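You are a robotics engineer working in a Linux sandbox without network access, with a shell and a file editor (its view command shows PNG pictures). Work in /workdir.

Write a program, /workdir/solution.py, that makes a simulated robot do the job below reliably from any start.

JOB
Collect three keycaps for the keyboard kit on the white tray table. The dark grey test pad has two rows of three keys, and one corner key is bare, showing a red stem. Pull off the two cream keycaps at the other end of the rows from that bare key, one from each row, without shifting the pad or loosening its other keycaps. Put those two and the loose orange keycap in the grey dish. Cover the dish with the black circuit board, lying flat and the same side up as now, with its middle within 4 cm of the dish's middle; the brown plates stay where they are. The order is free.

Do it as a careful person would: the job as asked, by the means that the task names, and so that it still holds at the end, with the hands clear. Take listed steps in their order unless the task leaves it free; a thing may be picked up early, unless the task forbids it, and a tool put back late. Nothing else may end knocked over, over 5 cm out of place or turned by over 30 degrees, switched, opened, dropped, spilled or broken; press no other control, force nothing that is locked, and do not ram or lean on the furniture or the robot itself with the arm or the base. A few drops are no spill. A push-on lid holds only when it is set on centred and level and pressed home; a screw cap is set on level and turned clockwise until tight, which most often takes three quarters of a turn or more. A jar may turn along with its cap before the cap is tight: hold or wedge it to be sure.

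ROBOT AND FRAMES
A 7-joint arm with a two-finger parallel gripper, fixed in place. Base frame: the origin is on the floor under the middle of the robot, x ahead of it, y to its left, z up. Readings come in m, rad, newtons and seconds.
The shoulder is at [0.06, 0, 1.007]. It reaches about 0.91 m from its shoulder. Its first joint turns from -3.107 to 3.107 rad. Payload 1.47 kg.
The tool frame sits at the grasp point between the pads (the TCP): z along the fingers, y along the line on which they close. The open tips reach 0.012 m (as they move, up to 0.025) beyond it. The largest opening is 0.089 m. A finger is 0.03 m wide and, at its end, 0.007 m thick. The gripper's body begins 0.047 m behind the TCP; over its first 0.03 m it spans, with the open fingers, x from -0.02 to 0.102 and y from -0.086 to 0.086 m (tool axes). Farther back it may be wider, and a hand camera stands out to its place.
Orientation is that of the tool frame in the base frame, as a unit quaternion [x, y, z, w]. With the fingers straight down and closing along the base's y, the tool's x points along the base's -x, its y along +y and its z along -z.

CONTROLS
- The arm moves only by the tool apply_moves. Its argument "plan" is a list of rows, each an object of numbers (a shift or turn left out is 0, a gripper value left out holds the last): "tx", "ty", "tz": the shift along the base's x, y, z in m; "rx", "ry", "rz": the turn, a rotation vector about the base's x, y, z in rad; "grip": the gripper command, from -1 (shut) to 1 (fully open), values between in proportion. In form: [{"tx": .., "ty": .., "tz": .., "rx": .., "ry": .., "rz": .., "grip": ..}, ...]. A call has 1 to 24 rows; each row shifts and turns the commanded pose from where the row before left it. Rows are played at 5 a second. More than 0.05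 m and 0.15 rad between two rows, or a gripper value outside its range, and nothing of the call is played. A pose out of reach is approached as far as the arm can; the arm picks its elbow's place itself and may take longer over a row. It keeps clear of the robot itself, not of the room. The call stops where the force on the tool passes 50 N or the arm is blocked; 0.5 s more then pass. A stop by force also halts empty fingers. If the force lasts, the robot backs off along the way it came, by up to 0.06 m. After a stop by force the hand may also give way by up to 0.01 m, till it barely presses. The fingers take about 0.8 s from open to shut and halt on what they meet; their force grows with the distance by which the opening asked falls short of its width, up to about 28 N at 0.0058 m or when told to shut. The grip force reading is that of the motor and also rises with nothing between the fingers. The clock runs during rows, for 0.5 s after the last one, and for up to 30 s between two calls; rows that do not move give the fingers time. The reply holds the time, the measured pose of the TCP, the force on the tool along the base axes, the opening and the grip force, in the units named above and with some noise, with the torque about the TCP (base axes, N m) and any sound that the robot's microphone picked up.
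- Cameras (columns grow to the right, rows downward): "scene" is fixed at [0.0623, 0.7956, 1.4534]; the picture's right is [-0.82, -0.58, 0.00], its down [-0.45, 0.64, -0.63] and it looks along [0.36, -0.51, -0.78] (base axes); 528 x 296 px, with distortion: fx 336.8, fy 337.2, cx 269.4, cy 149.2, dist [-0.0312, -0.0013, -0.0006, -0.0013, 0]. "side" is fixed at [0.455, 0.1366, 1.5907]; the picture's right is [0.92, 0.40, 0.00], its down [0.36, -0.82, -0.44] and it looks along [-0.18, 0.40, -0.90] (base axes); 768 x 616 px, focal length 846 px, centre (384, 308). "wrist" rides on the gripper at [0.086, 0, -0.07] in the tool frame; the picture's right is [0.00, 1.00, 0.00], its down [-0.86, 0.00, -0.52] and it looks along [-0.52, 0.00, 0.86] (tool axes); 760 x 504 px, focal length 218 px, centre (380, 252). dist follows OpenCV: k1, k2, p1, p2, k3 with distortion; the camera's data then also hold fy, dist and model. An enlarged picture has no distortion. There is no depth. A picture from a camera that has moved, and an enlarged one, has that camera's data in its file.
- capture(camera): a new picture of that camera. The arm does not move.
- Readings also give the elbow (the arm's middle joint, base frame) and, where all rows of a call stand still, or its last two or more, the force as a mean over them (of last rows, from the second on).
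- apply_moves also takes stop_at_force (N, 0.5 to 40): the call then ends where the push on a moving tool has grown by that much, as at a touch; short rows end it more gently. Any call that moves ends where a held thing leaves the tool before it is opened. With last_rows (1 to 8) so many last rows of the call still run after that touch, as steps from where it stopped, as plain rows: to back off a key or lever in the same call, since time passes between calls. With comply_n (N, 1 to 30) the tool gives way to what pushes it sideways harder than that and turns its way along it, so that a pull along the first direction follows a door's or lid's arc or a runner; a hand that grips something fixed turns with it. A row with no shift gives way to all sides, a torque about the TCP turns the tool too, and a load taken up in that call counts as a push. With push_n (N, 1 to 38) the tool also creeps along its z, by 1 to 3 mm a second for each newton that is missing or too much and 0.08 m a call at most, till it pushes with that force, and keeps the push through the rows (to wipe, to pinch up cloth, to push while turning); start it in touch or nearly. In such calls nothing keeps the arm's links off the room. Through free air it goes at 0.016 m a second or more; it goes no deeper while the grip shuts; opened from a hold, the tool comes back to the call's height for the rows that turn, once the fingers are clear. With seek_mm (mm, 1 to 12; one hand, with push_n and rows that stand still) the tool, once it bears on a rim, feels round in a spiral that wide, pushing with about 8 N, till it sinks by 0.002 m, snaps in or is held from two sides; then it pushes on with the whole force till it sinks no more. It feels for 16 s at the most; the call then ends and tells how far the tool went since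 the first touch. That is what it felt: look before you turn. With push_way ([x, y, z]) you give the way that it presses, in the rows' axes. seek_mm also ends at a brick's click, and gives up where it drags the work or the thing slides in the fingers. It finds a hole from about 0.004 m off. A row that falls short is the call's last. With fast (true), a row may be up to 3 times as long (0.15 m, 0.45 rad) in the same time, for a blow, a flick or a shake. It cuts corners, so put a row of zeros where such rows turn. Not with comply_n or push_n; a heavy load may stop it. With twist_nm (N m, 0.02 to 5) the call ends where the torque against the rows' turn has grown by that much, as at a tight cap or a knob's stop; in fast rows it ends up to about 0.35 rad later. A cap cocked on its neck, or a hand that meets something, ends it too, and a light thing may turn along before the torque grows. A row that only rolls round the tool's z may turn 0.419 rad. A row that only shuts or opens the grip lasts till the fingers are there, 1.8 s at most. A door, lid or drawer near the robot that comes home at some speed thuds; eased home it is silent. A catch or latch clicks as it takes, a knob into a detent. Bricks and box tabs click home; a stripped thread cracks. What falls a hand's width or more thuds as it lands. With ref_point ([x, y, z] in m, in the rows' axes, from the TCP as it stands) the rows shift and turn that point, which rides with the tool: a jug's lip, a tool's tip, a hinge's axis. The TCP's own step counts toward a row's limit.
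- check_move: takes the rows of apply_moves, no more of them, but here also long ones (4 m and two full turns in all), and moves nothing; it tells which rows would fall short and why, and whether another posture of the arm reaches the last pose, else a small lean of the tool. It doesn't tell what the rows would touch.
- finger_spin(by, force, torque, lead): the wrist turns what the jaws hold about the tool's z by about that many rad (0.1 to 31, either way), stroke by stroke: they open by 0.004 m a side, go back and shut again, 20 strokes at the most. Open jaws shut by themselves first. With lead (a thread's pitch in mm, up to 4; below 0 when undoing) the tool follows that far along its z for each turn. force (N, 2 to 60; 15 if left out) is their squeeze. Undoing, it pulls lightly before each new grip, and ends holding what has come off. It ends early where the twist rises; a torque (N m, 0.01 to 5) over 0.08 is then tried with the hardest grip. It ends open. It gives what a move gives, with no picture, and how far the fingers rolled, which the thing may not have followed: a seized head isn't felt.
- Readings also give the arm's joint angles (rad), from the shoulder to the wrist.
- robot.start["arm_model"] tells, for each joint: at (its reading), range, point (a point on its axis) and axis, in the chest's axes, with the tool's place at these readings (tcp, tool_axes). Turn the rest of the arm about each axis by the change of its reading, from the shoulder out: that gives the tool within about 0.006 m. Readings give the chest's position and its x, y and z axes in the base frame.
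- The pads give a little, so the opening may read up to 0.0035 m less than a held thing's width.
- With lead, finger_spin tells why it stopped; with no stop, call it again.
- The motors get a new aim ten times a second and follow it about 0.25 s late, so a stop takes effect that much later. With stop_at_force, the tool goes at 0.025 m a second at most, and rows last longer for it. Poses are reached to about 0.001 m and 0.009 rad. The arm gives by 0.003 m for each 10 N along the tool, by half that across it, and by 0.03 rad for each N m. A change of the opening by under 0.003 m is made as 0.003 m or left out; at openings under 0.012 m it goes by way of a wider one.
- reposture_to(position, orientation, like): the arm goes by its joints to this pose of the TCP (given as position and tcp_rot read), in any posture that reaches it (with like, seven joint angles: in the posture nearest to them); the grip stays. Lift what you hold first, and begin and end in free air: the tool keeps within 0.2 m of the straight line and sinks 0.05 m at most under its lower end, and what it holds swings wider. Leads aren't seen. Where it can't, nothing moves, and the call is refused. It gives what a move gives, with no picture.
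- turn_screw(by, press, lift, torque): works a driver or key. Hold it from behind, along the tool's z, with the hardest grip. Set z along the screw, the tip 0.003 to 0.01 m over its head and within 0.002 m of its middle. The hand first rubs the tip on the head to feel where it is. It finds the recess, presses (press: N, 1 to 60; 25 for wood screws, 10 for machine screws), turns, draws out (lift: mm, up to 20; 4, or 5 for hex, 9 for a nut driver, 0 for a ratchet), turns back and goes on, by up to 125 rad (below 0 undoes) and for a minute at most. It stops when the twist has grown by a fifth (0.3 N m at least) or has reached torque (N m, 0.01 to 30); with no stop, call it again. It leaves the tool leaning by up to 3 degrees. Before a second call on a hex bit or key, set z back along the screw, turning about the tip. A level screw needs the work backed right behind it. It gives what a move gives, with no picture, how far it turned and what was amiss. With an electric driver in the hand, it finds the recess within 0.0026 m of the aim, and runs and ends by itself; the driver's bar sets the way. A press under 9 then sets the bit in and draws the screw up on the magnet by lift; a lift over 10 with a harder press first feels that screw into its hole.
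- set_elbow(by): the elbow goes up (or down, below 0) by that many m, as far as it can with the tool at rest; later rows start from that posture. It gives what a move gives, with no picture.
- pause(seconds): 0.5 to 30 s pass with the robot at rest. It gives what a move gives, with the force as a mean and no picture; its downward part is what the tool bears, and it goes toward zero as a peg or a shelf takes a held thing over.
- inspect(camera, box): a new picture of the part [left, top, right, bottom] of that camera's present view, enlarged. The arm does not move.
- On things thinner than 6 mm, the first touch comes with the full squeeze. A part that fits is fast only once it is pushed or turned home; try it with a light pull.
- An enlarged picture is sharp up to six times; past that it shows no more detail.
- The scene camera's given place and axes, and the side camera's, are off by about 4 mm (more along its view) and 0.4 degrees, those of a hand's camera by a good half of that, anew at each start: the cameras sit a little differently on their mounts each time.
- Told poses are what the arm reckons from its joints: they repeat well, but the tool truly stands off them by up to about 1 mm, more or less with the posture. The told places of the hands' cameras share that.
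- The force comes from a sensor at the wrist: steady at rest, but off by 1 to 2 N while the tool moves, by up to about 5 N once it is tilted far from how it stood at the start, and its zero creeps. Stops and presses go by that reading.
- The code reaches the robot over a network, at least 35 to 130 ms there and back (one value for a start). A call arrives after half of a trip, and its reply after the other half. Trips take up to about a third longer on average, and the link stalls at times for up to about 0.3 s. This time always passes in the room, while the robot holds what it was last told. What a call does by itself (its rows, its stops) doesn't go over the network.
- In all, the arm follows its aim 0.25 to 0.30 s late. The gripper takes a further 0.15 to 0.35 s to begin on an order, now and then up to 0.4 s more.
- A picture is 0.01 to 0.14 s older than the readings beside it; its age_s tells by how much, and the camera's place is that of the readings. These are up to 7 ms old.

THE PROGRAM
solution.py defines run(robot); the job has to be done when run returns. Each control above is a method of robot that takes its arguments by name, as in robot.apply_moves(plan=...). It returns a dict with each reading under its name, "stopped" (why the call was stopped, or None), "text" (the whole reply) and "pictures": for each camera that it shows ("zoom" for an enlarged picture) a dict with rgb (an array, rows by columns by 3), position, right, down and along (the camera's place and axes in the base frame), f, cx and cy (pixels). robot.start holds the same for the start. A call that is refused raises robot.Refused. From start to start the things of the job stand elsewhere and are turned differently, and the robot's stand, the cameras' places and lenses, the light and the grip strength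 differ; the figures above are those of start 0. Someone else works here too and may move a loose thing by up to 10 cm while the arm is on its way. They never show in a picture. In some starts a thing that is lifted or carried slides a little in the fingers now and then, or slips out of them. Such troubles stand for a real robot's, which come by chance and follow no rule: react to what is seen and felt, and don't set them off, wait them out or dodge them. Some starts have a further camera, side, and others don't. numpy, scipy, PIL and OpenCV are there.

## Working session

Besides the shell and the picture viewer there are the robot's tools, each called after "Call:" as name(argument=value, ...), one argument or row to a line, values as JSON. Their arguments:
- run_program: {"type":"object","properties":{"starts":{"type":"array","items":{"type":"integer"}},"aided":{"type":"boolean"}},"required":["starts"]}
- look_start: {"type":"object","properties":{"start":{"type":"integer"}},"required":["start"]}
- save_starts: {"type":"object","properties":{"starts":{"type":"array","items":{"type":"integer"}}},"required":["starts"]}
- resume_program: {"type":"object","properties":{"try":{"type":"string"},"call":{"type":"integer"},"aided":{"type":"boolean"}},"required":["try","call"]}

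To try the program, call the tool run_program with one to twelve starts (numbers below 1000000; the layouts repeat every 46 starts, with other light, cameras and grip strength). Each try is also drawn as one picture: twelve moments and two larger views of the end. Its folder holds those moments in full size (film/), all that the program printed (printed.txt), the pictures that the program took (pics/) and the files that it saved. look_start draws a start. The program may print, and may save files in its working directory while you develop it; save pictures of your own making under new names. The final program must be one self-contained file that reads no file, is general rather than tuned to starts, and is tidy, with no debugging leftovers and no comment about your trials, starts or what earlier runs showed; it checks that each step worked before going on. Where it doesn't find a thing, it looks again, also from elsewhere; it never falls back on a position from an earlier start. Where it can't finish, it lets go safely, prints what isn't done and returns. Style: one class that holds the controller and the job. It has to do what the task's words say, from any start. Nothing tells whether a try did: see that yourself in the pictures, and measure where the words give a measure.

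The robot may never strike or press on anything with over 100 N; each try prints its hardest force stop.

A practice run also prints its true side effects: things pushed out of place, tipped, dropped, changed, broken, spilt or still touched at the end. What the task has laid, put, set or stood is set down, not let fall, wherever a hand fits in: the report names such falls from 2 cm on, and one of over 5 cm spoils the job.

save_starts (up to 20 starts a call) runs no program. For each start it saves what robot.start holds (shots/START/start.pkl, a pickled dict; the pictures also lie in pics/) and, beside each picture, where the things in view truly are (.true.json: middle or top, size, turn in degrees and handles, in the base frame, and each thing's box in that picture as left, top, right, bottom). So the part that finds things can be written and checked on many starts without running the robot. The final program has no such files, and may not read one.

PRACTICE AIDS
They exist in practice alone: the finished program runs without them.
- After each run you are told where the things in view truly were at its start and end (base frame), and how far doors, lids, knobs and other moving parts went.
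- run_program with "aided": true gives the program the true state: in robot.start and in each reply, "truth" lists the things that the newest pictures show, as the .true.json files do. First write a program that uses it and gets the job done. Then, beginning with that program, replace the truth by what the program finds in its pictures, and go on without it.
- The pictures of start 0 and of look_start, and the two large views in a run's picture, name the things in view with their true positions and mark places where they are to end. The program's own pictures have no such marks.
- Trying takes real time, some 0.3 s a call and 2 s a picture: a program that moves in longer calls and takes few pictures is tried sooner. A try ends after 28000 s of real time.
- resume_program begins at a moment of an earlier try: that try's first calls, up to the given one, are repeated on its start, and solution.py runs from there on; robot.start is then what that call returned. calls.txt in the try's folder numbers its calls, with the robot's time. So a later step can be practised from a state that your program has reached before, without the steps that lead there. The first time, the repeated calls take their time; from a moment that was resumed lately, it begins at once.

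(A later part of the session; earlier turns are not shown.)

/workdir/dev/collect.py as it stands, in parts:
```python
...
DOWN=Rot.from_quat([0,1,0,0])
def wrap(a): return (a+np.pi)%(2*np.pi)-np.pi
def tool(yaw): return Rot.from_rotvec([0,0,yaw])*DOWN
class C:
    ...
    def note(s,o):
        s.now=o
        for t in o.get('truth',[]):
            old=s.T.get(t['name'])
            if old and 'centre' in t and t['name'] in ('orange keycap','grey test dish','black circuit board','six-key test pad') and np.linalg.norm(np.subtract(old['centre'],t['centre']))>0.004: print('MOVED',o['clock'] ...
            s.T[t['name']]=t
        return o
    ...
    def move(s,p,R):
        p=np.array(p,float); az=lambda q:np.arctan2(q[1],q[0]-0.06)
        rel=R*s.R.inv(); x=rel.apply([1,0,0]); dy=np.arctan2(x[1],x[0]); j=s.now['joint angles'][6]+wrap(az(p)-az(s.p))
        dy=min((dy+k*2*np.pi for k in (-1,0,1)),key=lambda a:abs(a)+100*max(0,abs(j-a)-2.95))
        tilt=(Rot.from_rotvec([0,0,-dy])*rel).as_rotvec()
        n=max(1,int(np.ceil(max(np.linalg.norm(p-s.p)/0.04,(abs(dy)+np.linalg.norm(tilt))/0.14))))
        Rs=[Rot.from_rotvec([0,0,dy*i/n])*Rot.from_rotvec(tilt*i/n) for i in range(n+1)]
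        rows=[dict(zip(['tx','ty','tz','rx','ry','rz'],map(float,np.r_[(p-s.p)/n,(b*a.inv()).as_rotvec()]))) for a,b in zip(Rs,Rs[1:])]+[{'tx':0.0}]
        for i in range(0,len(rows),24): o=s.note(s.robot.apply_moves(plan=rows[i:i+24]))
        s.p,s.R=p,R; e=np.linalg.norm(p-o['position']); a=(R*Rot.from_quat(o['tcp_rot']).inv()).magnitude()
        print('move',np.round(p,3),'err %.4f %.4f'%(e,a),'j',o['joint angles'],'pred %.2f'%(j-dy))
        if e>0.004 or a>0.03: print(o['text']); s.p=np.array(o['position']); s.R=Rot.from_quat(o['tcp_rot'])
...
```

Call:
run_program(
  starts=[0,7,8,26,30,33,37,41,42,43,45,47],
  aided=true,
)

```text
start 0: the program crashed; ended at 2 s after 2 calls; force stops 0; side effects: none; picture: runs/008_start0/film.png
truly, at the start (base frame, m): keycap four middle [0.466, 0.493, 0.767], turned -78.0 degrees; test dish top [0.397, 0.504, 0.744], turned -93.0 degrees; keycap one middle [0.484, 0.497, 0.769], turned -78.0 degrees; orange keycap middle [0.349, 0.373, 0.744], turned 158.0 degrees; black circuit board middle [0.286, 0.518, 0.747], turned -90.0 degrees; grey test dish middle [0.397, 0.504, 0.749], turned -93.0 degrees; six-key test pad middle [0.505, 0.482, 0.757], turned -78.0 degrees; test key six middle [0.474, 0.456, 0.763], slid to -0.0 (shut 0.0, open 0.004); keycap three middle [0.492, 0.46, 0.769], turned -78.0 degrees; keycap five middle [0.47, 0.474, 0.767], turned -78.0 degrees; keycap two middle [0.488, 0.478, 0.769], turned -78.0 degrees; striped scarf middle [0.706, 0.171, 0.776]; brown stepped plate middle [0.286, 0.516, 0.744], turned -90.0 degrees
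truly, at the end (base frame, m): keycap four middle [0.466, 0.493, 0.767], turned -78.0 degrees; test dish top [0.397, 0.504, 0.744], turned -93.0 degrees; keycap one middle [0.484, 0.497, 0.769], turned -78.0 degrees; orange keycap middle [0.349, 0.373, 0.744], turned 158.0 degrees; black circuit board middle [0.286, 0.518, 0.747], turned -90.0 degrees; grey test dish middle [0.397, 0.504, 0.749], turned -93.0 degrees; six-key test pad middle [0.505, 0.482, 0.757], turned -78.0 degrees; keycap five middle [0.47, 0.474, 0.767], turned -78.0 degrees; test key six middle [0.474, 0.456, 0.763], slid to -0.0 (shut 0.0, open 0.004); keycap three middle [0.492, 0.46, 0.769], turned -78.0 degrees; keycap two middle [0.488, 0.478, 0.769], turned -78.0 degrees; brown stepped plate middle [0.286, 0.516, 0.744], turned -90.0 degrees; brown stepped plate middle [0.286, 0.516, 0.741], turned -90.0 degrees; six-key test pad cord middle [0.547, 0.537, 0.753]; six-key test pad plug middle [0.593, 0.574, 0.765], turned -153.0 degrees; narrow red and cream diode strip middle [0.284, 0.655, 0.742], turned -177.0 degrees
truly, parts that move: test key six slides from 0 (shut) to 4 (open) mm: -0 at the start, -0 to -0 on the way, -0 at the end
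move [0.376 0.438 0.99 ] err 0.0004 0.0020 j [1.29, 0.239, -0.387, 1.695, 0.094, 1.227, -2.262] pred -1.95
Traceback (most recent call last):
  File "solution.py", line 42, in run
    c.move(c.inreach([b[0]+0.09,b[1]-0.08,0.99]),tool(0)); c.shot('survey0')
                                                           ~~~~~~^^^^^^^^^^^
  File "solution.py", line 39, in shot
    s.data[name]=dict(c,tcp=np.array(o['position']),rot=np.array(o['tcp_rot']),truth={k:dict(v) for k,v in s.T.items()})
                                     ~^^^^^^^^^^^^
KeyError: 'position'

start 7: the program crashed; ended at 3 s after 2 calls; force stops 0; side effects: none; picture: runs/008_start7/film.png
truly, at the start (base frame, m): keycap four middle [0.544, 0.439, 0.766], turned -90.0 degrees; test dish top [0.455, 0.5, 0.744], turned -90.0 degrees; keycap one middle [0.563, 0.439, 0.766], turned -90.0 degrees; orange keycap middle [0.48, 0.393, 0.744], turned -30.0 degrees; black circuit board middle [0.337, 0.518, 0.747], turned -90.0 degrees; grey test dish middle [0.455, 0.5, 0.749], turned -90.0 degrees; six-key test pad middle [0.58, 0.421, 0.752], turned -90.0 degrees; kitchen scale middle [0.07, 0.38, 0.749], turned -90.0 degrees; black probe middle [0.057, 0.576, 0.745], turned 0.0 degrees; red probe middle [0.057, 0.621, 0.745], turned -1.0 degrees; kitchen scale tare button middle [-0.016, 0.325, 0.759], slid to -0.0 (shut 0.0, open 0.002); brown stepped plate middle [0.336, 0.516, 0.744], turned -90.0 degrees; brown stepped plate middle [0.336, 0.516, 0.741], turned -90.0 degrees; meter dial middle [0.068, 0.72, 0.777], turned to 0.0 degrees (shut 0.0, open 100.0); green multimeter middle [0.08, 0.72, 0.755], turned -90.0 degrees; audio jack middle [0.293, 0.657, 0.743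], turned -97.0 degrees
truly, at the end (base frame, m): keycap four middle [0.544, 0.439, 0.766], turned -90.0 degrees; test dish top [0.455, 0.5, 0.744], turned -90.0 degrees; keycap one middle [0.563, 0.439, 0.766], turned -90.0 degrees; orange keycap middle [0.48, 0.393, 0.744], turned -30.0 degrees; black circuit board middle [0.337, 0.518, 0.747], turned -90.0 degrees; grey test dish middle [0.455, 0.5, 0.749], turned -90.0 degrees; six-key test pad middle [0.58, 0.421, 0.752], turned -90.0 degrees; keycap five middle [0.544, 0.42, 0.766], turned -90.0 degrees; test key six middle [0.544, 0.401, 0.762], slid to -0.0 (shut 0.0, open 0.004); keycap two middle [0.563, 0.42, 0.766], turned -90.0 degrees; keycap three middle [0.563, 0.401, 0.766], turned -90.0 degrees; brown stepped plate middle [0.336, 0.516, 0.744], turned -90.0 degrees; brown stepped plate middle [0.336, 0.516, 0.741], turned -90.0 degrees; narrow red and cream diode strip middle [0.334, 0.655, 0.742], turned -177.0 degrees; audio jack middle [0.293, 0.657, 0.743], turned -97.0 degrees; wide clear parts bag middle [0.336, 0.683, 0.743]
truly, parts that move: kitchen scale tare button slides from 0 (shut) to 2 (open) mm: -0 at the start, -0 to -0 on the way, -0 at the end; meter dial turns from 0 (shut) to 100 (open) degrees: 0 at the start, 0 to 0 on the way, 0 at the end; test key six slides from 0 (shut) to 4 (open) mm: -0 at the start, -0 to -0 on the way, -0 at the end
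move [0.427 0.438 0.99 ] err 0.0011 0.0020 j [1.075, 0.342, -0.246, 1.543, 0.086, 1.267, -2.325] pred -2.27
Traceback (most recent call last):
  File "solution.py", line 42, in run
    c.move(c.inreach([b[0]+0.09,b[1]-0.08,0.99]),tool(0)); c.shot('survey0')
                                                           ~~~~~~^^^^^^^^^^^
  File "solution.py", line 39, in shot
    s.data[name]=dict(c,tcp=np.array(o['position']),rot=np.array(o['tcp_rot']),truth={k:dict(v) for k,v in s.T.items()})
                                     ~^^^^^^^^^^^^
KeyError: 'position'

start 8: the program crashed; ended at 3 s after 2 calls; force stops 0; side effects: none; picture: runs/008_start8/film.png
truly, at the start (base frame, m): keycap four middle [0.507, 0.411, 0.765], turned 85.0 degrees; test dish top [0.355, 0.5, 0.744], turned -90.0 degrees; keycap one middle [0.488, 0.413, 0.765], turned 85.0 degrees; orange keycap middle [0.324, 0.374, 0.744], turned 30.0 degrees; black circuit board middle [0.237, 0.518, 0.747], turned -90.0 degrees; grey test dish middle [0.355, 0.5, 0.749], turned -90.0 degrees; six-key test pad middle [0.474, 0.433, 0.751], turned 85.0 degrees; black probe middle [-0.043, 0.576, 0.745], turned 0.0 degrees; kitchen scale middle [-0.03, 0.38, 0.749], turned -90.0 degrees; red probe middle [-0.043, 0.621, 0.745], turned -1.0 degrees; kitchen scale tare button middle [-0.116, 0.325, 0.759], slid to -0.0 (shut 0.0, open 0.002); meter dial middle [-0.032, 0.72, 0.777], turned to 0.0 degrees (shut 0.0, open 100.0); green multimeter middle [-0.02, 0.72, 0.755], turned -90.0 degrees; red test lead middle [-0.172, 0.664, 0.743]; black test lead middle [-0.209, 0.657, 0.742]; sponge middle [-0.25, 0.325, 0.756]
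truly, at the end (base frame, m): keycap four middle [0.507, 0.411, 0.765], turned 85.0 degrees; test dish top [0.355, 0.5, 0.744], turned -90.0 degrees; keycap one middle [0.488, 0.413, 0.765], turned 85.0 degrees; orange keycap middle [0.324, 0.374, 0.744], turned 30.0 degrees; black circuit board middle [0.237, 0.518, 0.747], turned -90.0 degrees; grey test dish middle [0.355, 0.5, 0.749], turned -90.0 degrees; six-key test pad middle [0.474, 0.433, 0.751], turned 85.0 degrees; six-key test pad cord middle [0.435, 0.502, 0.758]; brown stepped plate middle [0.236, 0.516, 0.744], turned -90.0 degrees; brown stepped plate middle [0.236, 0.516, 0.741], turned -90.0 degrees; keycap two middle [0.49, 0.432, 0.765], turned 85.0 degrees; keycap three middle [0.492, 0.451, 0.765], turned 85.0 degrees; keycap five middle [0.509, 0.43, 0.765], turned 85.0 degrees; six-key test pad plug middle [0.47, 0.6, 0.761], turned -3.0 degrees; narrow red and cream diode strip middle [0.234, 0.655, 0.742], turned -177.0 degrees; audio jack middle [0.193, 0.657, 0.743], turned -97.0 degrees
truly, parts that move: kitchen scale tare button slides from 0 (shut) to 2 (open) mm: -0 at the start, -0 to -0 on the way, -0 at the end; meter dial turns from 0 (shut) to 100 (open) degrees: 0 at the start, 0 to 0 on the way, 0 at the end
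move [0.327 0.438 0.99 ] err 0.0006 0.0028 j [1.264, 0.134, -0.255, 1.817, 0.037, 1.196, -2.143] pred -2.12
Traceback (most recent call last):
  File "solution.py", line 42, in run
    c.move(c.inreach([b[0]+0.09,b[1]-0.08,0.99]),tool(0)); c.shot('survey0')
                                                           ~~~~~~^^^^^^^^^^^
  File "solution.py", line 39, in shot
    s.data[name]=dict(c,tcp=np.array(o['position']),rot=np.array(o['tcp_rot']),truth={k:dict(v) for k,v in s.T.items()})
                                     ~^^^^^^^^^^^^
KeyError: 'position'

start 26: the program crashed; ended at 3 s after 2 calls; force stops 0; side effects: none; picture: runs/008_start26/film.png
truly, at the start (base frame, m): keycap four middle [0.551, 0.465, 0.765], turned 0.0 degrees; test dish top [0.444, 0.601, 0.744], turned -90.0 degrees; keycap one middle [0.551, 0.484, 0.765], turned 0.0 degrees; orange keycap middle [0.465, 0.46, 0.744], turned -130.0 degrees; black circuit board middle [0.337, 0.568, 0.747], turned -90.0 degrees; grey test dish middle [0.444, 0.601, 0.749], turned -90.0 degrees; six-key test pad middle [0.57, 0.5, 0.751], turned 0.0 degrees; kitchen scale middle [0.07, 0.43, 0.749], turned -90.0 degrees; kitchen scale tare button middle [-0.016, 0.375, 0.759], slid to -0.0 (shut 0.0, open 0.002); brown stepped plate middle [0.336, 0.566, 0.744], turned -90.0 degrees; brown stepped plate middle [0.336, 0.566, 0.741], turned -90.0 degrees
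truly, at the end (base frame, m): keycap four middle [0.551, 0.465, 0.765], turned 0.0 degrees; test dish top [0.444, 0.601, 0.744], turned -90.0 degrees; keycap one middle [0.551, 0.484, 0.765], turned 0.0 degrees; orange keycap middle [0.465, 0.46, 0.744], turned -130.0 degrees; black circuit board middle [0.337, 0.568, 0.747], turned -90.0 degrees; grey test dish middle [0.444, 0.601, 0.749], turned -90.0 degrees; six-key test pad middle [0.57, 0.5, 0.751], turned 0.0 degrees; keycap two middle [0.57, 0.484, 0.765], turned 0.0 degrees; keycap five middle [0.57, 0.465, 0.765], turned 0.0 degrees; brown stepped plate middle [0.336, 0.566, 0.744], turned -90.0 degrees; brown stepped plate middle [0.336, 0.566, 0.741], turned -90.0 degrees; keycap three middle [0.589, 0.484, 0.765], turned 0.0 degrees; test key six middle [0.589, 0.465, 0.762], slid to -0.0 (shut 0.0, open 0.004); six-key test pad cord middle [0.58, 0.585, 0.766]; six-key test pad plug middle [0.57, 0.65, 0.761], turned 0.0 degrees; narrow red and cream diode strip middle [0.334, 0.705, 0.742], turned -177.0 degrees
truly, parts that move: kitchen scale tare button slides from 0 (shut) to 2 (open) mm: -0 at the start, -0 to -0 on the way, -0 at the end; test key six slides from 0 (shut) to 4 (open) mm: -0 at the start, -0 to -0 on the way, -0 at the end
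move [0.427 0.488 0.99 ] err 0.0006 0.0020 j [0.904, 0.487, 0.03, 1.319, -0.014, 1.337, -2.208] pred -2.24
Traceback (most recent call last):
  File "solution.py", line 42, in run
    c.move(c.inreach([b[0]+0.09,b[1]-0.08,0.99]),tool(0)); c.shot('survey0')
                                                           ~~~~~~^^^^^^^^^^^
  File "solution.py", line 39, in shot
    s.data[name]=dict(c,tcp=np.array(o['position']),rot=np.array(o['tcp_rot']),truth={k:dict(v) for k,v in s.T.items()})
                                     ~^^^^^^^^^^^^
KeyError: 'position'

start 30: the program crashed; ended at 3 s after 2 calls; force stops 0; side effects: none; picture: runs/008_start30/film.png
truly, at the start (base frame, m): keycap four middle [0.551, 0.415, 0.765], turned 0.0 degrees; test dish top [0.455, 0.5, 0.744], turned -90.0 degrees; keycap one middle [0.551, 0.434, 0.765], turned 0.0 degrees; orange keycap middle [0.498, 0.37, 0.745], turned 32.0 degrees; black circuit board middle [0.336, 0.518, 0.747], turned -90.0 degrees; grey test dish middle [0.455, 0.5, 0.749], turned -90.0 degrees; six-key test pad middle [0.57, 0.45, 0.751], turned 0.0 degrees; black probe middle [0.057, 0.576, 0.745], turned 0.0 degrees; red probe middle [0.057, 0.621, 0.745], turned -1.0 degrees; kitchen scale middle [0.07, 0.38, 0.749], turned -90.0 degrees; meter dial middle [0.068, 0.72, 0.777], turned to 0.0 degrees (shut 0.0, open 100.0); red test lead middle [-0.073, 0.664, 0.743]; black test lead middle [-0.109, 0.657, 0.742]; kitchen scale tare button middle [-0.016, 0.325, 0.759], slid to -0.0 (shut 0.0, open 0.002); green multimeter middle [0.08, 0.72, 0.755], turned -90.0 degrees; sponge middle [-0.15, 0.325, 0.756]
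truly, at the end (base frame, m): keycap four middle [0.551, 0.415, 0.765], turned 0.0 degrees; test dish top [0.455, 0.5, 0.744], turned -90.0 degrees; keycap one middle [0.551, 0.434, 0.765], turned 0.0 degrees; orange keycap middle [0.498, 0.37, 0.745], turned 32.0 degrees; black circuit board middle [0.336, 0.518, 0.747], turned -90.0 degrees; grey test dish middle [0.455, 0.5, 0.749], turned -90.0 degrees; six-key test pad middle [0.57, 0.45, 0.751], turned 0.0 degrees; keycap two middle [0.57, 0.434, 0.765], turned 0.0 degrees; keycap five middle [0.57, 0.415, 0.765], turned 0.0 degrees; brown stepped plate middle [0.336, 0.516, 0.744], turned -90.0 degrees; brown stepped plate middle [0.336, 0.516, 0.741], turned -90.0 degrees; keycap three middle [0.589, 0.434, 0.765], turned 0.0 degrees; test key six middle [0.589, 0.415, 0.762], slid to -0.0 (shut 0.0, open 0.004); six-key test pad cord middle [0.58, 0.535, 0.766]; six-key test pad plug middle [0.57, 0.6, 0.761], turned 0.0 degrees; narrow red and cream diode strip middle [0.334, 0.655, 0.742], turned -177.0 degrees
truly, parts that move: meter dial turns from 0 (shut) to 100 (open) degrees: 0 at the start, 0 to 0 on the way, 0 at the end; kitchen scale tare button slides from 0 (shut) to 2 (open) mm: -0 at the start, -0 to -0 on the way, -0 at the end; test key six slides from 0 (shut) to 4 (open) mm: -0 at the start, -0 to -0 on the way, -0 at the end
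move [0.426 0.438 0.99 ] err 0.0002 0.0020 j [1.112, 0.342, -0.29, 1.546, 0.101, 1.267, -2.33] pred -2.26
Traceback (most recent call last):
  File "solution.py", line 42, in run
    c.move(c.inreach([b[0]+0.09,b[1]-0.08,0.99]),tool(0)); c.shot('survey0')
                                                           ~~~~~~^^^^^^^^^^^
  File "solution.py", line 39, in shot
    s.data[name]=dict(c,tcp=np.array(o['position']),rot=np.array(o['tcp_rot']),truth={k:dict(v) for k,v in s.T.items()})
                                     ~^^^^^^^^^^^^
KeyError: 'position'

start 33: the program crashed; ended at 3 s after 2 calls; force stops 0; side effects: none; picture: runs/008_start33/film.png
truly, at the start (base frame, m): keycap four middle [0.401, 0.515, 0.765], turned 0.0 degrees; test dish top [0.305, 0.6, 0.744], turned -90.0 degrees; keycap one middle [0.401, 0.534, 0.765], turned 0.0 degrees; orange keycap middle [0.317, 0.507, 0.744], turned -123.0 degrees; black circuit board middle [0.187, 0.618, 0.747], turned -90.0 degrees; grey test dish middle [0.305, 0.6, 0.749], turned -90.0 degrees; six-key test pad middle [0.42, 0.55, 0.751], turned 0.0 degrees; striped scarf middle [0.606, 0.271, 0.776]; keycap five middle [0.42, 0.515, 0.765], turned 0.0 degrees; test key six middle [0.439, 0.515, 0.762], slid to -0.0 (shut 0.0, open 0.004); keycap three middle [0.439, 0.534, 0.765], turned 0.0 degrees; keycap two middle [0.42, 0.534, 0.765], turned 0.0 degrees; brown storage carton middle [0.77, 0.28, 0.828], turned -91.0 degrees; flat pin box middle [0.556, 0.518, 0.703], turned -110.0 degrees; black shawl middle [0.638, 0.315, 0.671]; six-key test pad cord middle [0.43, 0.635, 0.766]
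truly, at the end (base frame, m): keycap four middle [0.401, 0.515, 0.765], turned 0.0 degrees; test dish top [0.305, 0.6, 0.744], turned -90.0 degrees; keycap one middle [0.401, 0.534, 0.765], turned 0.0 degrees; orange keycap middle [0.317, 0.507, 0.744], turned -123.0 degrees; black circuit board middle [0.187, 0.618, 0.747], turned -90.0 degrees; grey test dish middle [0.305, 0.6, 0.749], turned -90.0 degrees; six-key test pad middle [0.42, 0.55, 0.751], turned 0.0 degrees; keycap two middle [0.42, 0.534, 0.765], turned 0.0 degrees; keycap five middle [0.42, 0.515, 0.765], turned 0.0 degrees; brown stepped plate middle [0.186, 0.616, 0.744], turned -90.0 degrees; brown stepped plate middle [0.186, 0.616, 0.741], turned -90.0 degrees; keycap three middle [0.439, 0.534, 0.765], turned 0.0 degrees; test key six middle [0.439, 0.515, 0.762], slid to -0.0 (shut 0.0, open 0.004); six-key test pad cord middle [0.43, 0.635, 0.766]; six-key test pad plug middle [0.42, 0.7, 0.761], turned 0.0 degrees; narrow red and cream diode strip middle [0.184, 0.755, 0.742], turned -177.0 degrees
truly, parts that move: test key six slides from 0 (shut) to 4 (open) mm: -0 at the start, -0 to -0 on the way, -0 at the end
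move [0.277 0.538 0.99 ] err 0.0007 0.0020 j [0.932, 0.382, 0.319, 1.496, -0.124, 1.283, -1.876] pred -1.95
Traceback (most recent call last):
  File "solution.py", line 42, in run
    c.move(c.inreach([b[0]+0.09,b[1]-0.08,0.99]),tool(0)); c.shot('survey0')
                                                           ~~~~~~^^^^^^^^^^^
  File "solution.py", line 39, in shot
    s.data[name]=dict(c,tcp=np.array(o['position']),rot=np.array(o['tcp_rot']),truth={k:dict(v) for k,v in s.T.items()})
                                     ~^^^^^^^^^^^^
KeyError: 'position'

start 37: the program crashed; ended at 3 s after 2 calls; force stops 0; side effects: none; picture: runs/008_start37/film.png
truly, at the start (base frame, m): keycap four middle [0.301, 0.415, 0.765], turned 0.0 degrees; test dish top [0.205, 0.5, 0.744], turned -90.0 degrees; keycap one middle [0.301, 0.434, 0.765], turned 0.0 degrees; orange keycap middle [0.209, 0.417, 0.744], turned -159.0 degrees; black circuit board middle [0.087, 0.518, 0.747], turned -90.0 degrees; grey test dish middle [0.205, 0.5, 0.749], turned -90.0 degrees; six-key test pad middle [0.32, 0.45, 0.751], turned 0.0 degrees; striped scarf middle [0.506, 0.171, 0.776]; keycap five middle [0.32, 0.415, 0.765], turned 0.0 degrees; test key six middle [0.339, 0.415, 0.762], slid to -0.0 (shut 0.0, open 0.004); brown storage carton middle [0.67, 0.18, 0.828], turned -91.0 degrees; keycap three middle [0.339, 0.434, 0.765], turned 0.0 degrees; keycap two middle [0.32, 0.434, 0.765], turned 0.0 degrees; black shawl middle [0.538, 0.215, 0.671]; flat pin box middle [0.456, 0.418, 0.703], turned -110.0 degrees; white eraser middle [0.45, 0.481, 0.706], turned -90.0 degrees
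truly, at the end (base frame, m): keycap four middle [0.301, 0.415, 0.765], turned 0.0 degrees; test dish top [0.205, 0.5, 0.744], turned -90.0 degrees; keycap one middle [0.301, 0.434, 0.765], turned 0.0 degrees; orange keycap middle [0.209, 0.417, 0.744], turned -159.0 degrees; black circuit board middle [0.087, 0.518, 0.747], turned -90.0 degrees; grey test dish middle [0.205, 0.5, 0.749], turned -90.0 degrees; six-key test pad middle [0.32, 0.45, 0.751], turned 0.0 degrees; keycap two middle [0.32, 0.434, 0.765], turned 0.0 degrees; keycap five middle [0.32, 0.415, 0.765], turned 0.0 degrees; brown stepped plate middle [0.086, 0.516, 0.744], turned -90.0 degrees; keycap three middle [0.339, 0.434, 0.765], turned 0.0 degrees; brown stepped plate middle [0.086, 0.516, 0.741], turned -90.0 degrees; test key six middle [0.339, 0.415, 0.762], slid to -0.0 (shut 0.0, open 0.004); six-key test pad cord middle [0.33, 0.535, 0.766]; six-key test pad plug middle [0.32, 0.6, 0.761], turned 0.0 degrees; narrow red and cream diode strip middle [0.084, 0.655, 0.742], turned -177.0 degrees
truly, parts that move: test key six slides from 0 (shut) to 4 (open) mm: -0 at the start, -0 to -0 on the way, -0 at the end
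move [0.177 0.438 0.99 ] err 0.0010 0.0045 j [1.302, -0.068, 0.009, 2.049, -0.002, 1.161, -1.833] pred -1.60
Traceback (most recent call last):
  File "solution.py", line 42, in run
    c.move(c.inreach([b[0]+0.09,b[1]-0.08,0.99]),tool(0)); c.shot('survey0')
                                                           ~~~~~~^^^^^^^^^^^
  File "solution.py", line 39, in shot
    s.data[name]=dict(c,tcp=np.array(o['position']),rot=np.array(o['tcp_rot']),truth={k:dict(v) for k,v in s.T.items()})
                                     ~^^^^^^^^^^^^
KeyError: 'position'

start 41: the program crashed; ended at 3 s after 2 calls; force stops 0; side effects: none; picture: runs/008_start41/film.png
truly, at the start (base frame, m): keycap four middle [0.513, 0.47, 0.765], turned 101.0 degrees; test dish top [0.353, 0.5, 0.744], turned -90.0 degrees; keycap one middle [0.495, 0.466, 0.765], turned 101.0 degrees; orange keycap middle [0.304, 0.372, 0.744], turned 21.0 degrees; black circuit board middle [0.236, 0.518, 0.747], turned -90.0 degrees; grey test dish middle [0.353, 0.5, 0.749], turned -90.0 degrees; six-key test pad middle [0.475, 0.482, 0.751], turned 101.0 degrees; black probe middle [-0.043, 0.576, 0.745], turned 0.0 degrees; kitchen scale middle [-0.03, 0.38, 0.749], turned -90.0 degrees; red probe middle [-0.043, 0.621, 0.745], turned -1.0 degrees; meter dial middle [-0.032, 0.72, 0.777], turned to 0.0 degrees (shut 0.0, open 100.0); brown stepped plate middle [0.236, 0.516, 0.744], turned -90.0 degrees; brown stepped plate middle [0.236, 0.516, 0.741], turned -90.0 degrees; green multimeter middle [-0.02, 0.72, 0.755], turned -90.0 degrees; audio jack middle [0.193, 0.657, 0.743], turned -97.0 degrees; reset switch middle [0.185, 0.665, 0.743], turned -114.0 degrees
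truly, at the end (base frame, m): keycap four middle [0.513, 0.47, 0.765], turned 101.0 degrees; test dish top [0.353, 0.5, 0.744], turned -90.0 degrees; keycap one middle [0.495, 0.466, 0.765], turned 101.0 degrees; orange keycap middle [0.304, 0.372, 0.744], turned 21.0 degrees; black circuit board middle [0.236, 0.518, 0.747], turned -90.0 degrees; grey test dish middle [0.353, 0.5, 0.749], turned -90.0 degrees; six-key test pad middle [0.475, 0.482, 0.751], turned 101.0 degrees; six-key test pad cord middle [0.431, 0.523, 0.758]; brown stepped plate middle [0.236, 0.516, 0.744], turned -90.0 degrees; brown stepped plate middle [0.236, 0.516, 0.741], turned -90.0 degrees; keycap two middle [0.491, 0.485, 0.765], turned 101.0 degrees; keycap three middle [0.488, 0.504, 0.765], turned 101.0 degrees; keycap five middle [0.51, 0.489, 0.765], turned 101.0 degrees; test key six middle [0.506, 0.507, 0.762], slid to -0.0 (shut 0.0, open 0.004); six-key test pad plug middle [0.47, 0.6, 0.761], turned 0.0 degrees; narrow red and cream diode strip middle [0.234, 0.655, 0.742], turned -177.0 degrees
truly, parts that move: meter dial turns from 0 (shut) to 100 (open) degrees: 0 at the start, 0 to 0 on the way, 0 at the end; test key six slides from 0 (shut) to 4 (open) mm: -0 at the start, -0 to -0 on the way, -0 at the end
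move [0.326 0.438 0.99 ] err 0.0002 0.0020 j [1.206, 0.131, -0.192, 1.819, 0.028, 1.196, -2.138] pred -2.12
Traceback (most recent call last):
  File "solution.py", line 42, in run
    c.move(c.inreach([b[0]+0.09,b[1]-0.08,0.99]),tool(0)); c.shot('survey0')
                                                           ~~~~~~^^^^^^^^^^^
  File "solution.py", line 39, in shot
    s.data[name]=dict(c,tcp=np.array(o['position']),rot=np.array(o['tcp_rot']),truth={k:dict(v) for k,v in s.T.items()})
                                     ~^^^^^^^^^^^^
KeyError: 'position'

start 42: the program crashed; ended at 3 s after 2 calls; force stops 0; side effects: none; picture: runs/008_start42/film.png
truly, at the start (base frame, m): keycap four middle [0.551, 0.415, 0.765], turned 0.0 degrees; test dish top [0.455, 0.5, 0.744], turned -90.0 degrees; keycap one middle [0.551, 0.434, 0.765], turned 0.0 degrees; orange keycap middle [0.441, 0.371, 0.745], turned -54.0 degrees; black circuit board middle [0.337, 0.518, 0.747], turned -90.0 degrees; grey test dish middle [0.455, 0.5, 0.749], turned -90.0 degrees; six-key test pad middle [0.57, 0.45, 0.751], turned 0.0 degrees; keycap five middle [0.57, 0.415, 0.765], turned 0.0 degrees; test key six middle [0.589, 0.415, 0.762], slid to -0.0 (shut 0.0, open 0.004); keycap two middle [0.57, 0.434, 0.765], turned 0.0 degrees; keycap three middle [0.589, 0.434, 0.765], turned 0.0 degrees
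truly, at the end (base frame, m): keycap four middle [0.551, 0.415, 0.765], turned 0.0 degrees; test dish top [0.455, 0.5, 0.744], turned -90.0 degrees; keycap one middle [0.551, 0.434, 0.765], turned 0.0 degrees; orange keycap middle [0.441, 0.371, 0.745], turned -54.0 degrees; black circuit board middle [0.337, 0.518, 0.747], turned -90.0 degrees; grey test dish middle [0.455, 0.5, 0.749], turned -90.0 degrees; six-key test pad middle [0.57, 0.45, 0.751], turned 0.0 degrees; keycap two middle [0.57, 0.434, 0.765], turned 0.0 degrees; keycap five middle [0.57, 0.415, 0.765], turned 0.0 degrees; brown stepped plate middle [0.336, 0.516, 0.744], turned -90.0 degrees; brown stepped plate middle [0.336, 0.516, 0.741], turned -90.0 degrees; keycap three middle [0.589, 0.434, 0.765], turned 0.0 degrees; test key six middle [0.589, 0.415, 0.762], slid to -0.0 (shut 0.0, open 0.004); six-key test pad cord middle [0.58, 0.535, 0.766]; six-key test pad plug middle [0.57, 0.6, 0.761], turned 0.0 degrees; narrow red and cream diode strip middle [0.334, 0.655, 0.742], turned -177.0 degrees
truly, parts that move: test key six slides from 0 (shut) to 4 (open) mm: -0 at the start, -0 to -0 on the way, -0 at the end
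move [0.427 0.438 0.99 ] err 0.0003 0.0020 j [1.262, 0.37, -0.478, 1.539, 0.175, 1.278, -2.381] pred -1.99
Traceback (most recent call last):
  File "solution.py", line 42, in run
    c.move(c.inreach([b[0]+0.09,b[1]-0.08,0.99]),tool(0)); c.shot('survey0')
                                                           ~~~~~~^^^^^^^^^^^
  File "solution.py", line 39, in shot
    s.data[name]=dict(c,tcp=np.array(o['position']),rot=np.array(o['tcp_rot']),truth={k:dict(v) for k,v in s.T.items()})
                                     ~^^^^^^^^^^^^
KeyError: 'position'

start 43: the program crashed; ended at 2 s after 2 calls; force stops 0; side effects: none; picture: runs/008_start43/film.png
truly, at the start (base frame, m): keycap four middle [0.501, 0.415, 0.765], turned 0.0 degrees; test dish top [0.409, 0.554, 0.744], turned 91.0 degrees; keycap one middle [0.501, 0.434, 0.765], turned 0.0 degrees; orange keycap middle [0.374, 0.377, 0.744], turned 158.0 degrees; black circuit board middle [0.286, 0.518, 0.747], turned -90.0 degrees; grey test dish middle [0.409, 0.554, 0.749], turned 91.0 degrees; six-key test pad middle [0.52, 0.45, 0.751], turned 0.0 degrees; kitchen scale middle [0.02, 0.38, 0.749], turned -90.0 degrees; brown stepped plate middle [0.286, 0.516, 0.744], turned -90.0 degrees; brown stepped plate middle [0.286, 0.516, 0.741], turned -90.0 degrees; kitchen scale tare button middle [-0.066, 0.325, 0.759], slid to -0.0 (shut 0.0, open 0.002); keycap five middle [0.52, 0.415, 0.765], turned 0.0 degrees; keycap two middle [0.52, 0.434, 0.765], turned 0.0 degrees; keycap three middle [0.539, 0.434, 0.765], turned 0.0 degrees; black probe middle [0.007, 0.576, 0.745], turned 0.0 degrees; audio jack middle [0.243, 0.657, 0.743], turned -97.0 degrees
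truly, at the end (base frame, m): keycap four middle [0.501, 0.415, 0.765], turned 0.0 degrees; test dish top [0.409, 0.554, 0.744], turned 91.0 degrees; keycap one middle [0.501, 0.434, 0.765], turned 0.0 degrees; orange keycap middle [0.374, 0.377, 0.744], turned 158.0 degrees; black circuit board middle [0.286, 0.518, 0.747], turned -90.0 degrees; grey test dish middle [0.409, 0.554, 0.749], turned 91.0 degrees; six-key test pad middle [0.52, 0.45, 0.751], turned 0.0 degrees; keycap two middle [0.52, 0.434, 0.765], turned 0.0 degrees; keycap five middle [0.52, 0.415, 0.765], turned 0.0 degrees; brown stepped plate middle [0.286, 0.516, 0.744], turned -90.0 degrees; brown stepped plate middle [0.286, 0.516, 0.741], turned -90.0 degrees; keycap three middle [0.539, 0.434, 0.765], turned 0.0 degrees; six-key test pad cord middle [0.53, 0.535, 0.766]; six-key test pad plug middle [0.52, 0.6, 0.761], turned 0.0 degrees; narrow red and cream diode strip middle [0.284, 0.655, 0.742], turned -177.0 degrees; audio jack middle [0.243, 0.657, 0.743], turned -97.0 degrees
truly, parts that move: kitchen scale tare button slides from 0 (shut) to 2 (open) mm: -0 at the start, -0 to -0 on the way, -0 at the end
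move [0.376 0.438 0.99 ] err 0.0006 0.0028 j [1.016, 0.222, -0.079, 1.698, 0.019, 1.222, -2.21] pred -2.19
Traceback (most recent call last):
  File "solution.py", line 42, in run
    c.move(c.inreach([b[0]+0.09,b[1]-0.08,0.99]),tool(0)); c.shot('survey0')
                                                           ~~~~~~^^^^^^^^^^^
  File "solution.py", line 39, in shot
    s.data[name]=dict(c,tcp=np.array(o['position']),rot=np.array(o['tcp_rot']),truth={k:dict(v) for k,v in s.T.items()})
                                     ~^^^^^^^^^^^^
KeyError: 'position'

start 45: the program crashed; ended at 2 s after 2 calls; force stops 0; side effects: none; picture: runs/008_start45/film.png
truly, at the start (base frame, m): keycap four middle [0.562, 0.391, 0.765], turned 1.0 degrees; test dish top [0.455, 0.5, 0.744], turned -90.0 degrees; keycap one middle [0.561, 0.41, 0.765], turned 1.0 degrees; orange keycap middle [0.48, 0.367, 0.744], turned -89.0 degrees; black circuit board middle [0.337, 0.518, 0.747], turned -90.0 degrees; grey test dish middle [0.455, 0.5, 0.749], turned -90.0 degrees; six-key test pad middle [0.58, 0.427, 0.751], turned 1.0 degrees; brown stepped plate middle [0.336, 0.516, 0.744], turned -90.0 degrees; brown stepped plate middle [0.336, 0.516, 0.741], turned -90.0 degrees; keycap five middle [0.581, 0.392, 0.765], turned 1.0 degrees; keycap two middle [0.58, 0.411, 0.765], turned 1.0 degrees; test key six middle [0.6, 0.392, 0.762], slid to -0.0 (shut 0.0, open 0.004); keycap three middle [0.599, 0.411, 0.765], turned 1.0 degrees; kitchen scale middle [0.07, 0.38, 0.749], turned -90.0 degrees; six-key test pad cord middle [0.562, 0.516, 0.758]; narrow red and cream diode strip middle [0.334, 0.655, 0.742], turned -177.0 degrees
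truly, at the end (base frame, m): keycap four middle [0.562, 0.391, 0.765], turned 1.0 degrees; test dish top [0.455, 0.5, 0.744], turned -90.0 degrees; keycap one middle [0.561, 0.41, 0.765], turned 1.0 degrees; orange keycap middle [0.48, 0.367, 0.744], turned -89.0 degrees; black circuit board middle [0.337, 0.518, 0.747], turned -90.0 degrees; grey test dish middle [0.455, 0.5, 0.749], turned -90.0 degrees; six-key test pad middle [0.58, 0.427, 0.751], turned 1.0 degrees; brown stepped plate middle [0.336, 0.516, 0.744], turned -90.0 degrees; keycap two middle [0.58, 0.411, 0.765], turned 1.0 degrees; brown stepped plate middle [0.336, 0.516, 0.741], turned -90.0 degrees; keycap five middle [0.581, 0.392, 0.765], turned 1.0 degrees; six-key test pad cord middle [0.562, 0.516, 0.758]; keycap three middle [0.599, 0.411, 0.765], turned 1.0 degrees; test key six middle [0.6, 0.392, 0.762], slid to -0.0 (shut 0.0, open 0.004); six-key test pad plug middle [0.57, 0.6, 0.761], turned 0.0 degrees; narrow red and cream diode strip middle [0.334, 0.655, 0.742], turned -177.0 degrees
truly, parts that move: test key six slides from 0 (shut) to 4 (open) mm: -0 at the start, -0 to -0 on the way, -0 at the end
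move [0.427 0.438 0.99 ] err 0.0009 0.0020 j [0.845, 0.335, 0.035, 1.545, -0.012, 1.262, -2.258] pred -2.27
Traceback (most recent call last):
  File "solution.py", line 42, in run
    c.move(c.inreach([b[0]+0.09,b[1]-0.08,0.99]),tool(0)); c.shot('survey0')
                                                           ~~~~~~^^^^^^^^^^^
  File "solution.py", line 39, in shot
    s.data[name]=dict(c,tcp=np.array(o['position']),rot=np.array(o['tcp_rot']),truth={k:dict(v) for k,v in s.T.items()})
                                     ~^^^^^^^^^^^^
KeyError: 'position'

start 47: the program crashed; ended at 2 s after 2 calls; force stops 0; side effects: none; picture: runs/008_start47/film.png
truly, at the start (base frame, m): keycap four middle [0.451, 0.465, 0.765], turned 0.0 degrees; test dish top [0.361, 0.627, 0.744], turned -91.0 degrees; keycap one middle [0.451, 0.484, 0.765], turned 0.0 degrees; orange keycap middle [0.338, 0.468, 0.744], turned 92.0 degrees; black circuit board middle [0.237, 0.568, 0.747], turned -90.0 degrees; grey test dish middle [0.361, 0.627, 0.749], turned -91.0 degrees; six-key test pad middle [0.47, 0.5, 0.751], turned 0.0 degrees; brown stepped plate middle [0.236, 0.566, 0.744], turned -90.0 degrees; brown stepped plate middle [0.236, 0.566, 0.741], turned -90.0 degrees; kitchen scale middle [-0.03, 0.43, 0.749], turned -90.0 degrees; black probe middle [-0.043, 0.626, 0.745], turned 0.0 degrees; audio jack middle [0.193, 0.707, 0.743], turned -97.0 degrees; kitchen scale tare button middle [-0.116, 0.375, 0.759], slid to -0.0 (shut 0.0, open 0.002); reset switch middle [0.185, 0.715, 0.743], turned -114.0 degrees; narrow red and cream diode strip middle [0.234, 0.705, 0.742], turned -177.0 degrees; brass standoff middle [0.192, 0.729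, 0.742], turned -85.0 degrees
truly, at the end (base frame, m): keycap four middle [0.451, 0.465, 0.765], turned 0.0 degrees; test dish top [0.361, 0.627, 0.744], turned -91.0 degrees; keycap one middle [0.451, 0.484, 0.765], turned 0.0 degrees; orange keycap middle [0.338, 0.468, 0.744], turned 92.0 degrees; black circuit board middle [0.237, 0.568, 0.747], turned -90.0 degrees; grey test dish middle [0.361, 0.627, 0.749], turned -91.0 degrees; six-key test pad middle [0.47, 0.5, 0.751], turned 0.0 degrees; keycap two middle [0.47, 0.484, 0.765], turned 0.0 degrees; keycap five middle [0.47, 0.465, 0.765], turned 0.0 degrees; brown stepped plate middle [0.236, 0.566, 0.744], turned -90.0 degrees; brown stepped plate middle [0.236, 0.566, 0.741], turned -90.0 degrees; keycap three middle [0.489, 0.484, 0.765], turned 0.0 degrees; test key six middle [0.489, 0.465, 0.762], slid to -0.0 (shut 0.0, open 0.004); six-key test pad cord middle [0.48, 0.585, 0.766]; six-key test pad plug middle [0.47, 0.65, 0.761], turned 0.0 degrees; narrow red and cream diode strip middle [0.234, 0.705, 0.742], turned -177.0 degrees
truly, parts that move: kitchen scale tare button slides from 0 (shut) to 2 (open) mm: -0 at the start, -0 to -0 on the way, -0 at the end; test key six slides from 0 (shut) to 4 (open) mm: -0 at the start, -0 to -0 on the way, -0 at the end
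move [0.327 0.488 0.99 ] err 0.0007 0.0000 j [1.141, 0.281, -0.086, 1.621, 0.024, 1.243, -2.089] pred -2.07
Traceback (most recent call last):
  File "solution.py", line 42, in run
    c.move(c.inreach([b[0]+0.09,b[1]-0.08,0.99]),tool(0)); c.shot('survey0')
                                                           ~~~~~~^^^^^^^^^^^
  File "solution.py", line 39, in shot
    s.data[name]=dict(c,tcp=np.array(o['position']),rot=np.array(o['tcp_rot']),truth={k:dict(v) for k,v in s.T.items()})
                                     ~^^^^^^^^^^^^
KeyError: 'position'
```

```bash
cd /workdir; python3 - <<'EOF'
s=open('dev/collect.py').read()
s=s.replace("        s.now=o\n","        if 'position' in o: s.now=o\n").replace("t.get('yaw'),o['position'])","t.get('yaw'),s.now['position'])").replace("print('MOVED',o['clock']","print('MOVED',s.now['clock']")
s=s.replace("tcp=np.array(o['position']),rot=np.array(o['tcp_rot'])","tcp=np.array(s.now['position']),rot=np.array(s.now['tcp_rot'])")
s=s.replace("print('move',np.round(p,3),'err %.4f %.4f'%(e,a),'j',o['joint angles'],'pred %.2f'%(j-dy))","print('move',np.round(p,3),'err %.4f %.4f'%(e,a),'j',o['joint angles'],'pred %.2f'%(j-dy),file=LOG,flush=True)")
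s=s.replace("def wrap","LOG=open('log.txt','w')\ndef wrap",1)
open('dev/collect.py','w').write(s)
EOF
cp dev/collect.py solution.py
```

```text
(no output)
```

Call:
run_program(
  starts=[0],
  aided=true,
)

```text
start 0: the program ran to its end; ended at 31 s after 25 calls; force stops 0; side effects: none; picture: runs/009_start0/film.png
truly, at the start (base frame, m): keycap four middle [0.466, 0.493, 0.767], turned -78.0 degrees; test dish top [0.397, 0.504, 0.744], turned -93.0 degrees; keycap one middle [0.484, 0.497, 0.769], turned -78.0 degrees; orange keycap middle [0.349, 0.373, 0.744], turned 158.0 degrees; black circuit board middle [0.286, 0.518, 0.747], turned -90.0 degrees; grey test dish middle [0.397, 0.504, 0.749], turned -93.0 degrees; six-key test pad middle [0.505, 0.482, 0.757], turned -78.0 degrees; test key six middle [0.474, 0.456, 0.763], slid to -0.0 (shut 0.0, open 0.004); keycap three middle [0.492, 0.46, 0.769], turned -78.0 degrees; keycap five middle [0.47, 0.474, 0.767], turned -78.0 degrees; keycap two middle [0.488, 0.478, 0.769], turned -78.0 degrees; striped scarf middle [0.706, 0.171, 0.776]; brown stepped plate middle [0.286, 0.516, 0.744], turned -90.0 degrees
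truly, at the end (base frame, m): keycap four middle [0.466, 0.493, 0.767], turned -78.0 degrees; test dish top [0.397, 0.504, 0.744], turned -93.0 degrees; keycap one middle [0.484, 0.497, 0.769], turned -78.0 degrees; orange keycap middle [0.349, 0.373, 0.744], turned 158.0 degrees; black circuit board middle [0.286, 0.518, 0.747], turned -90.0 degrees; grey test dish middle [0.397, 0.504, 0.749], turned -93.0 degrees; six-key test pad middle [0.505, 0.482, 0.757], turned -78.0 degrees; brown stepped plate middle [0.286, 0.516, 0.744], turned -90.0 degrees; brown stepped plate middle [0.286, 0.516, 0.741], turned -90.0 degrees; narrow red and cream diode strip middle [0.284, 0.655, 0.742], turned -177.0 degrees; audio jack middle [0.243, 0.657, 0.743], turned -97.0 degrees; reset switch middle [0.235, 0.665, 0.743], turned -114.0 degrees; wide clear parts bag middle [0.286, 0.683, 0.743]; short light strip middle [0.232, 0.682, 0.741], turned -89.0 degrees; 12-way socket strip middle [0.235, 0.687, 0.742], turned -89.0 degrees; 12-way socket strip middle [0.248, 0.692, 0.742], turned -83.0 degrees
truly, parts that move: test key six slides from 0 (shut) to 4 (open) mm: -0 at the start, -0 to -0 on the way, -0 at the end
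```

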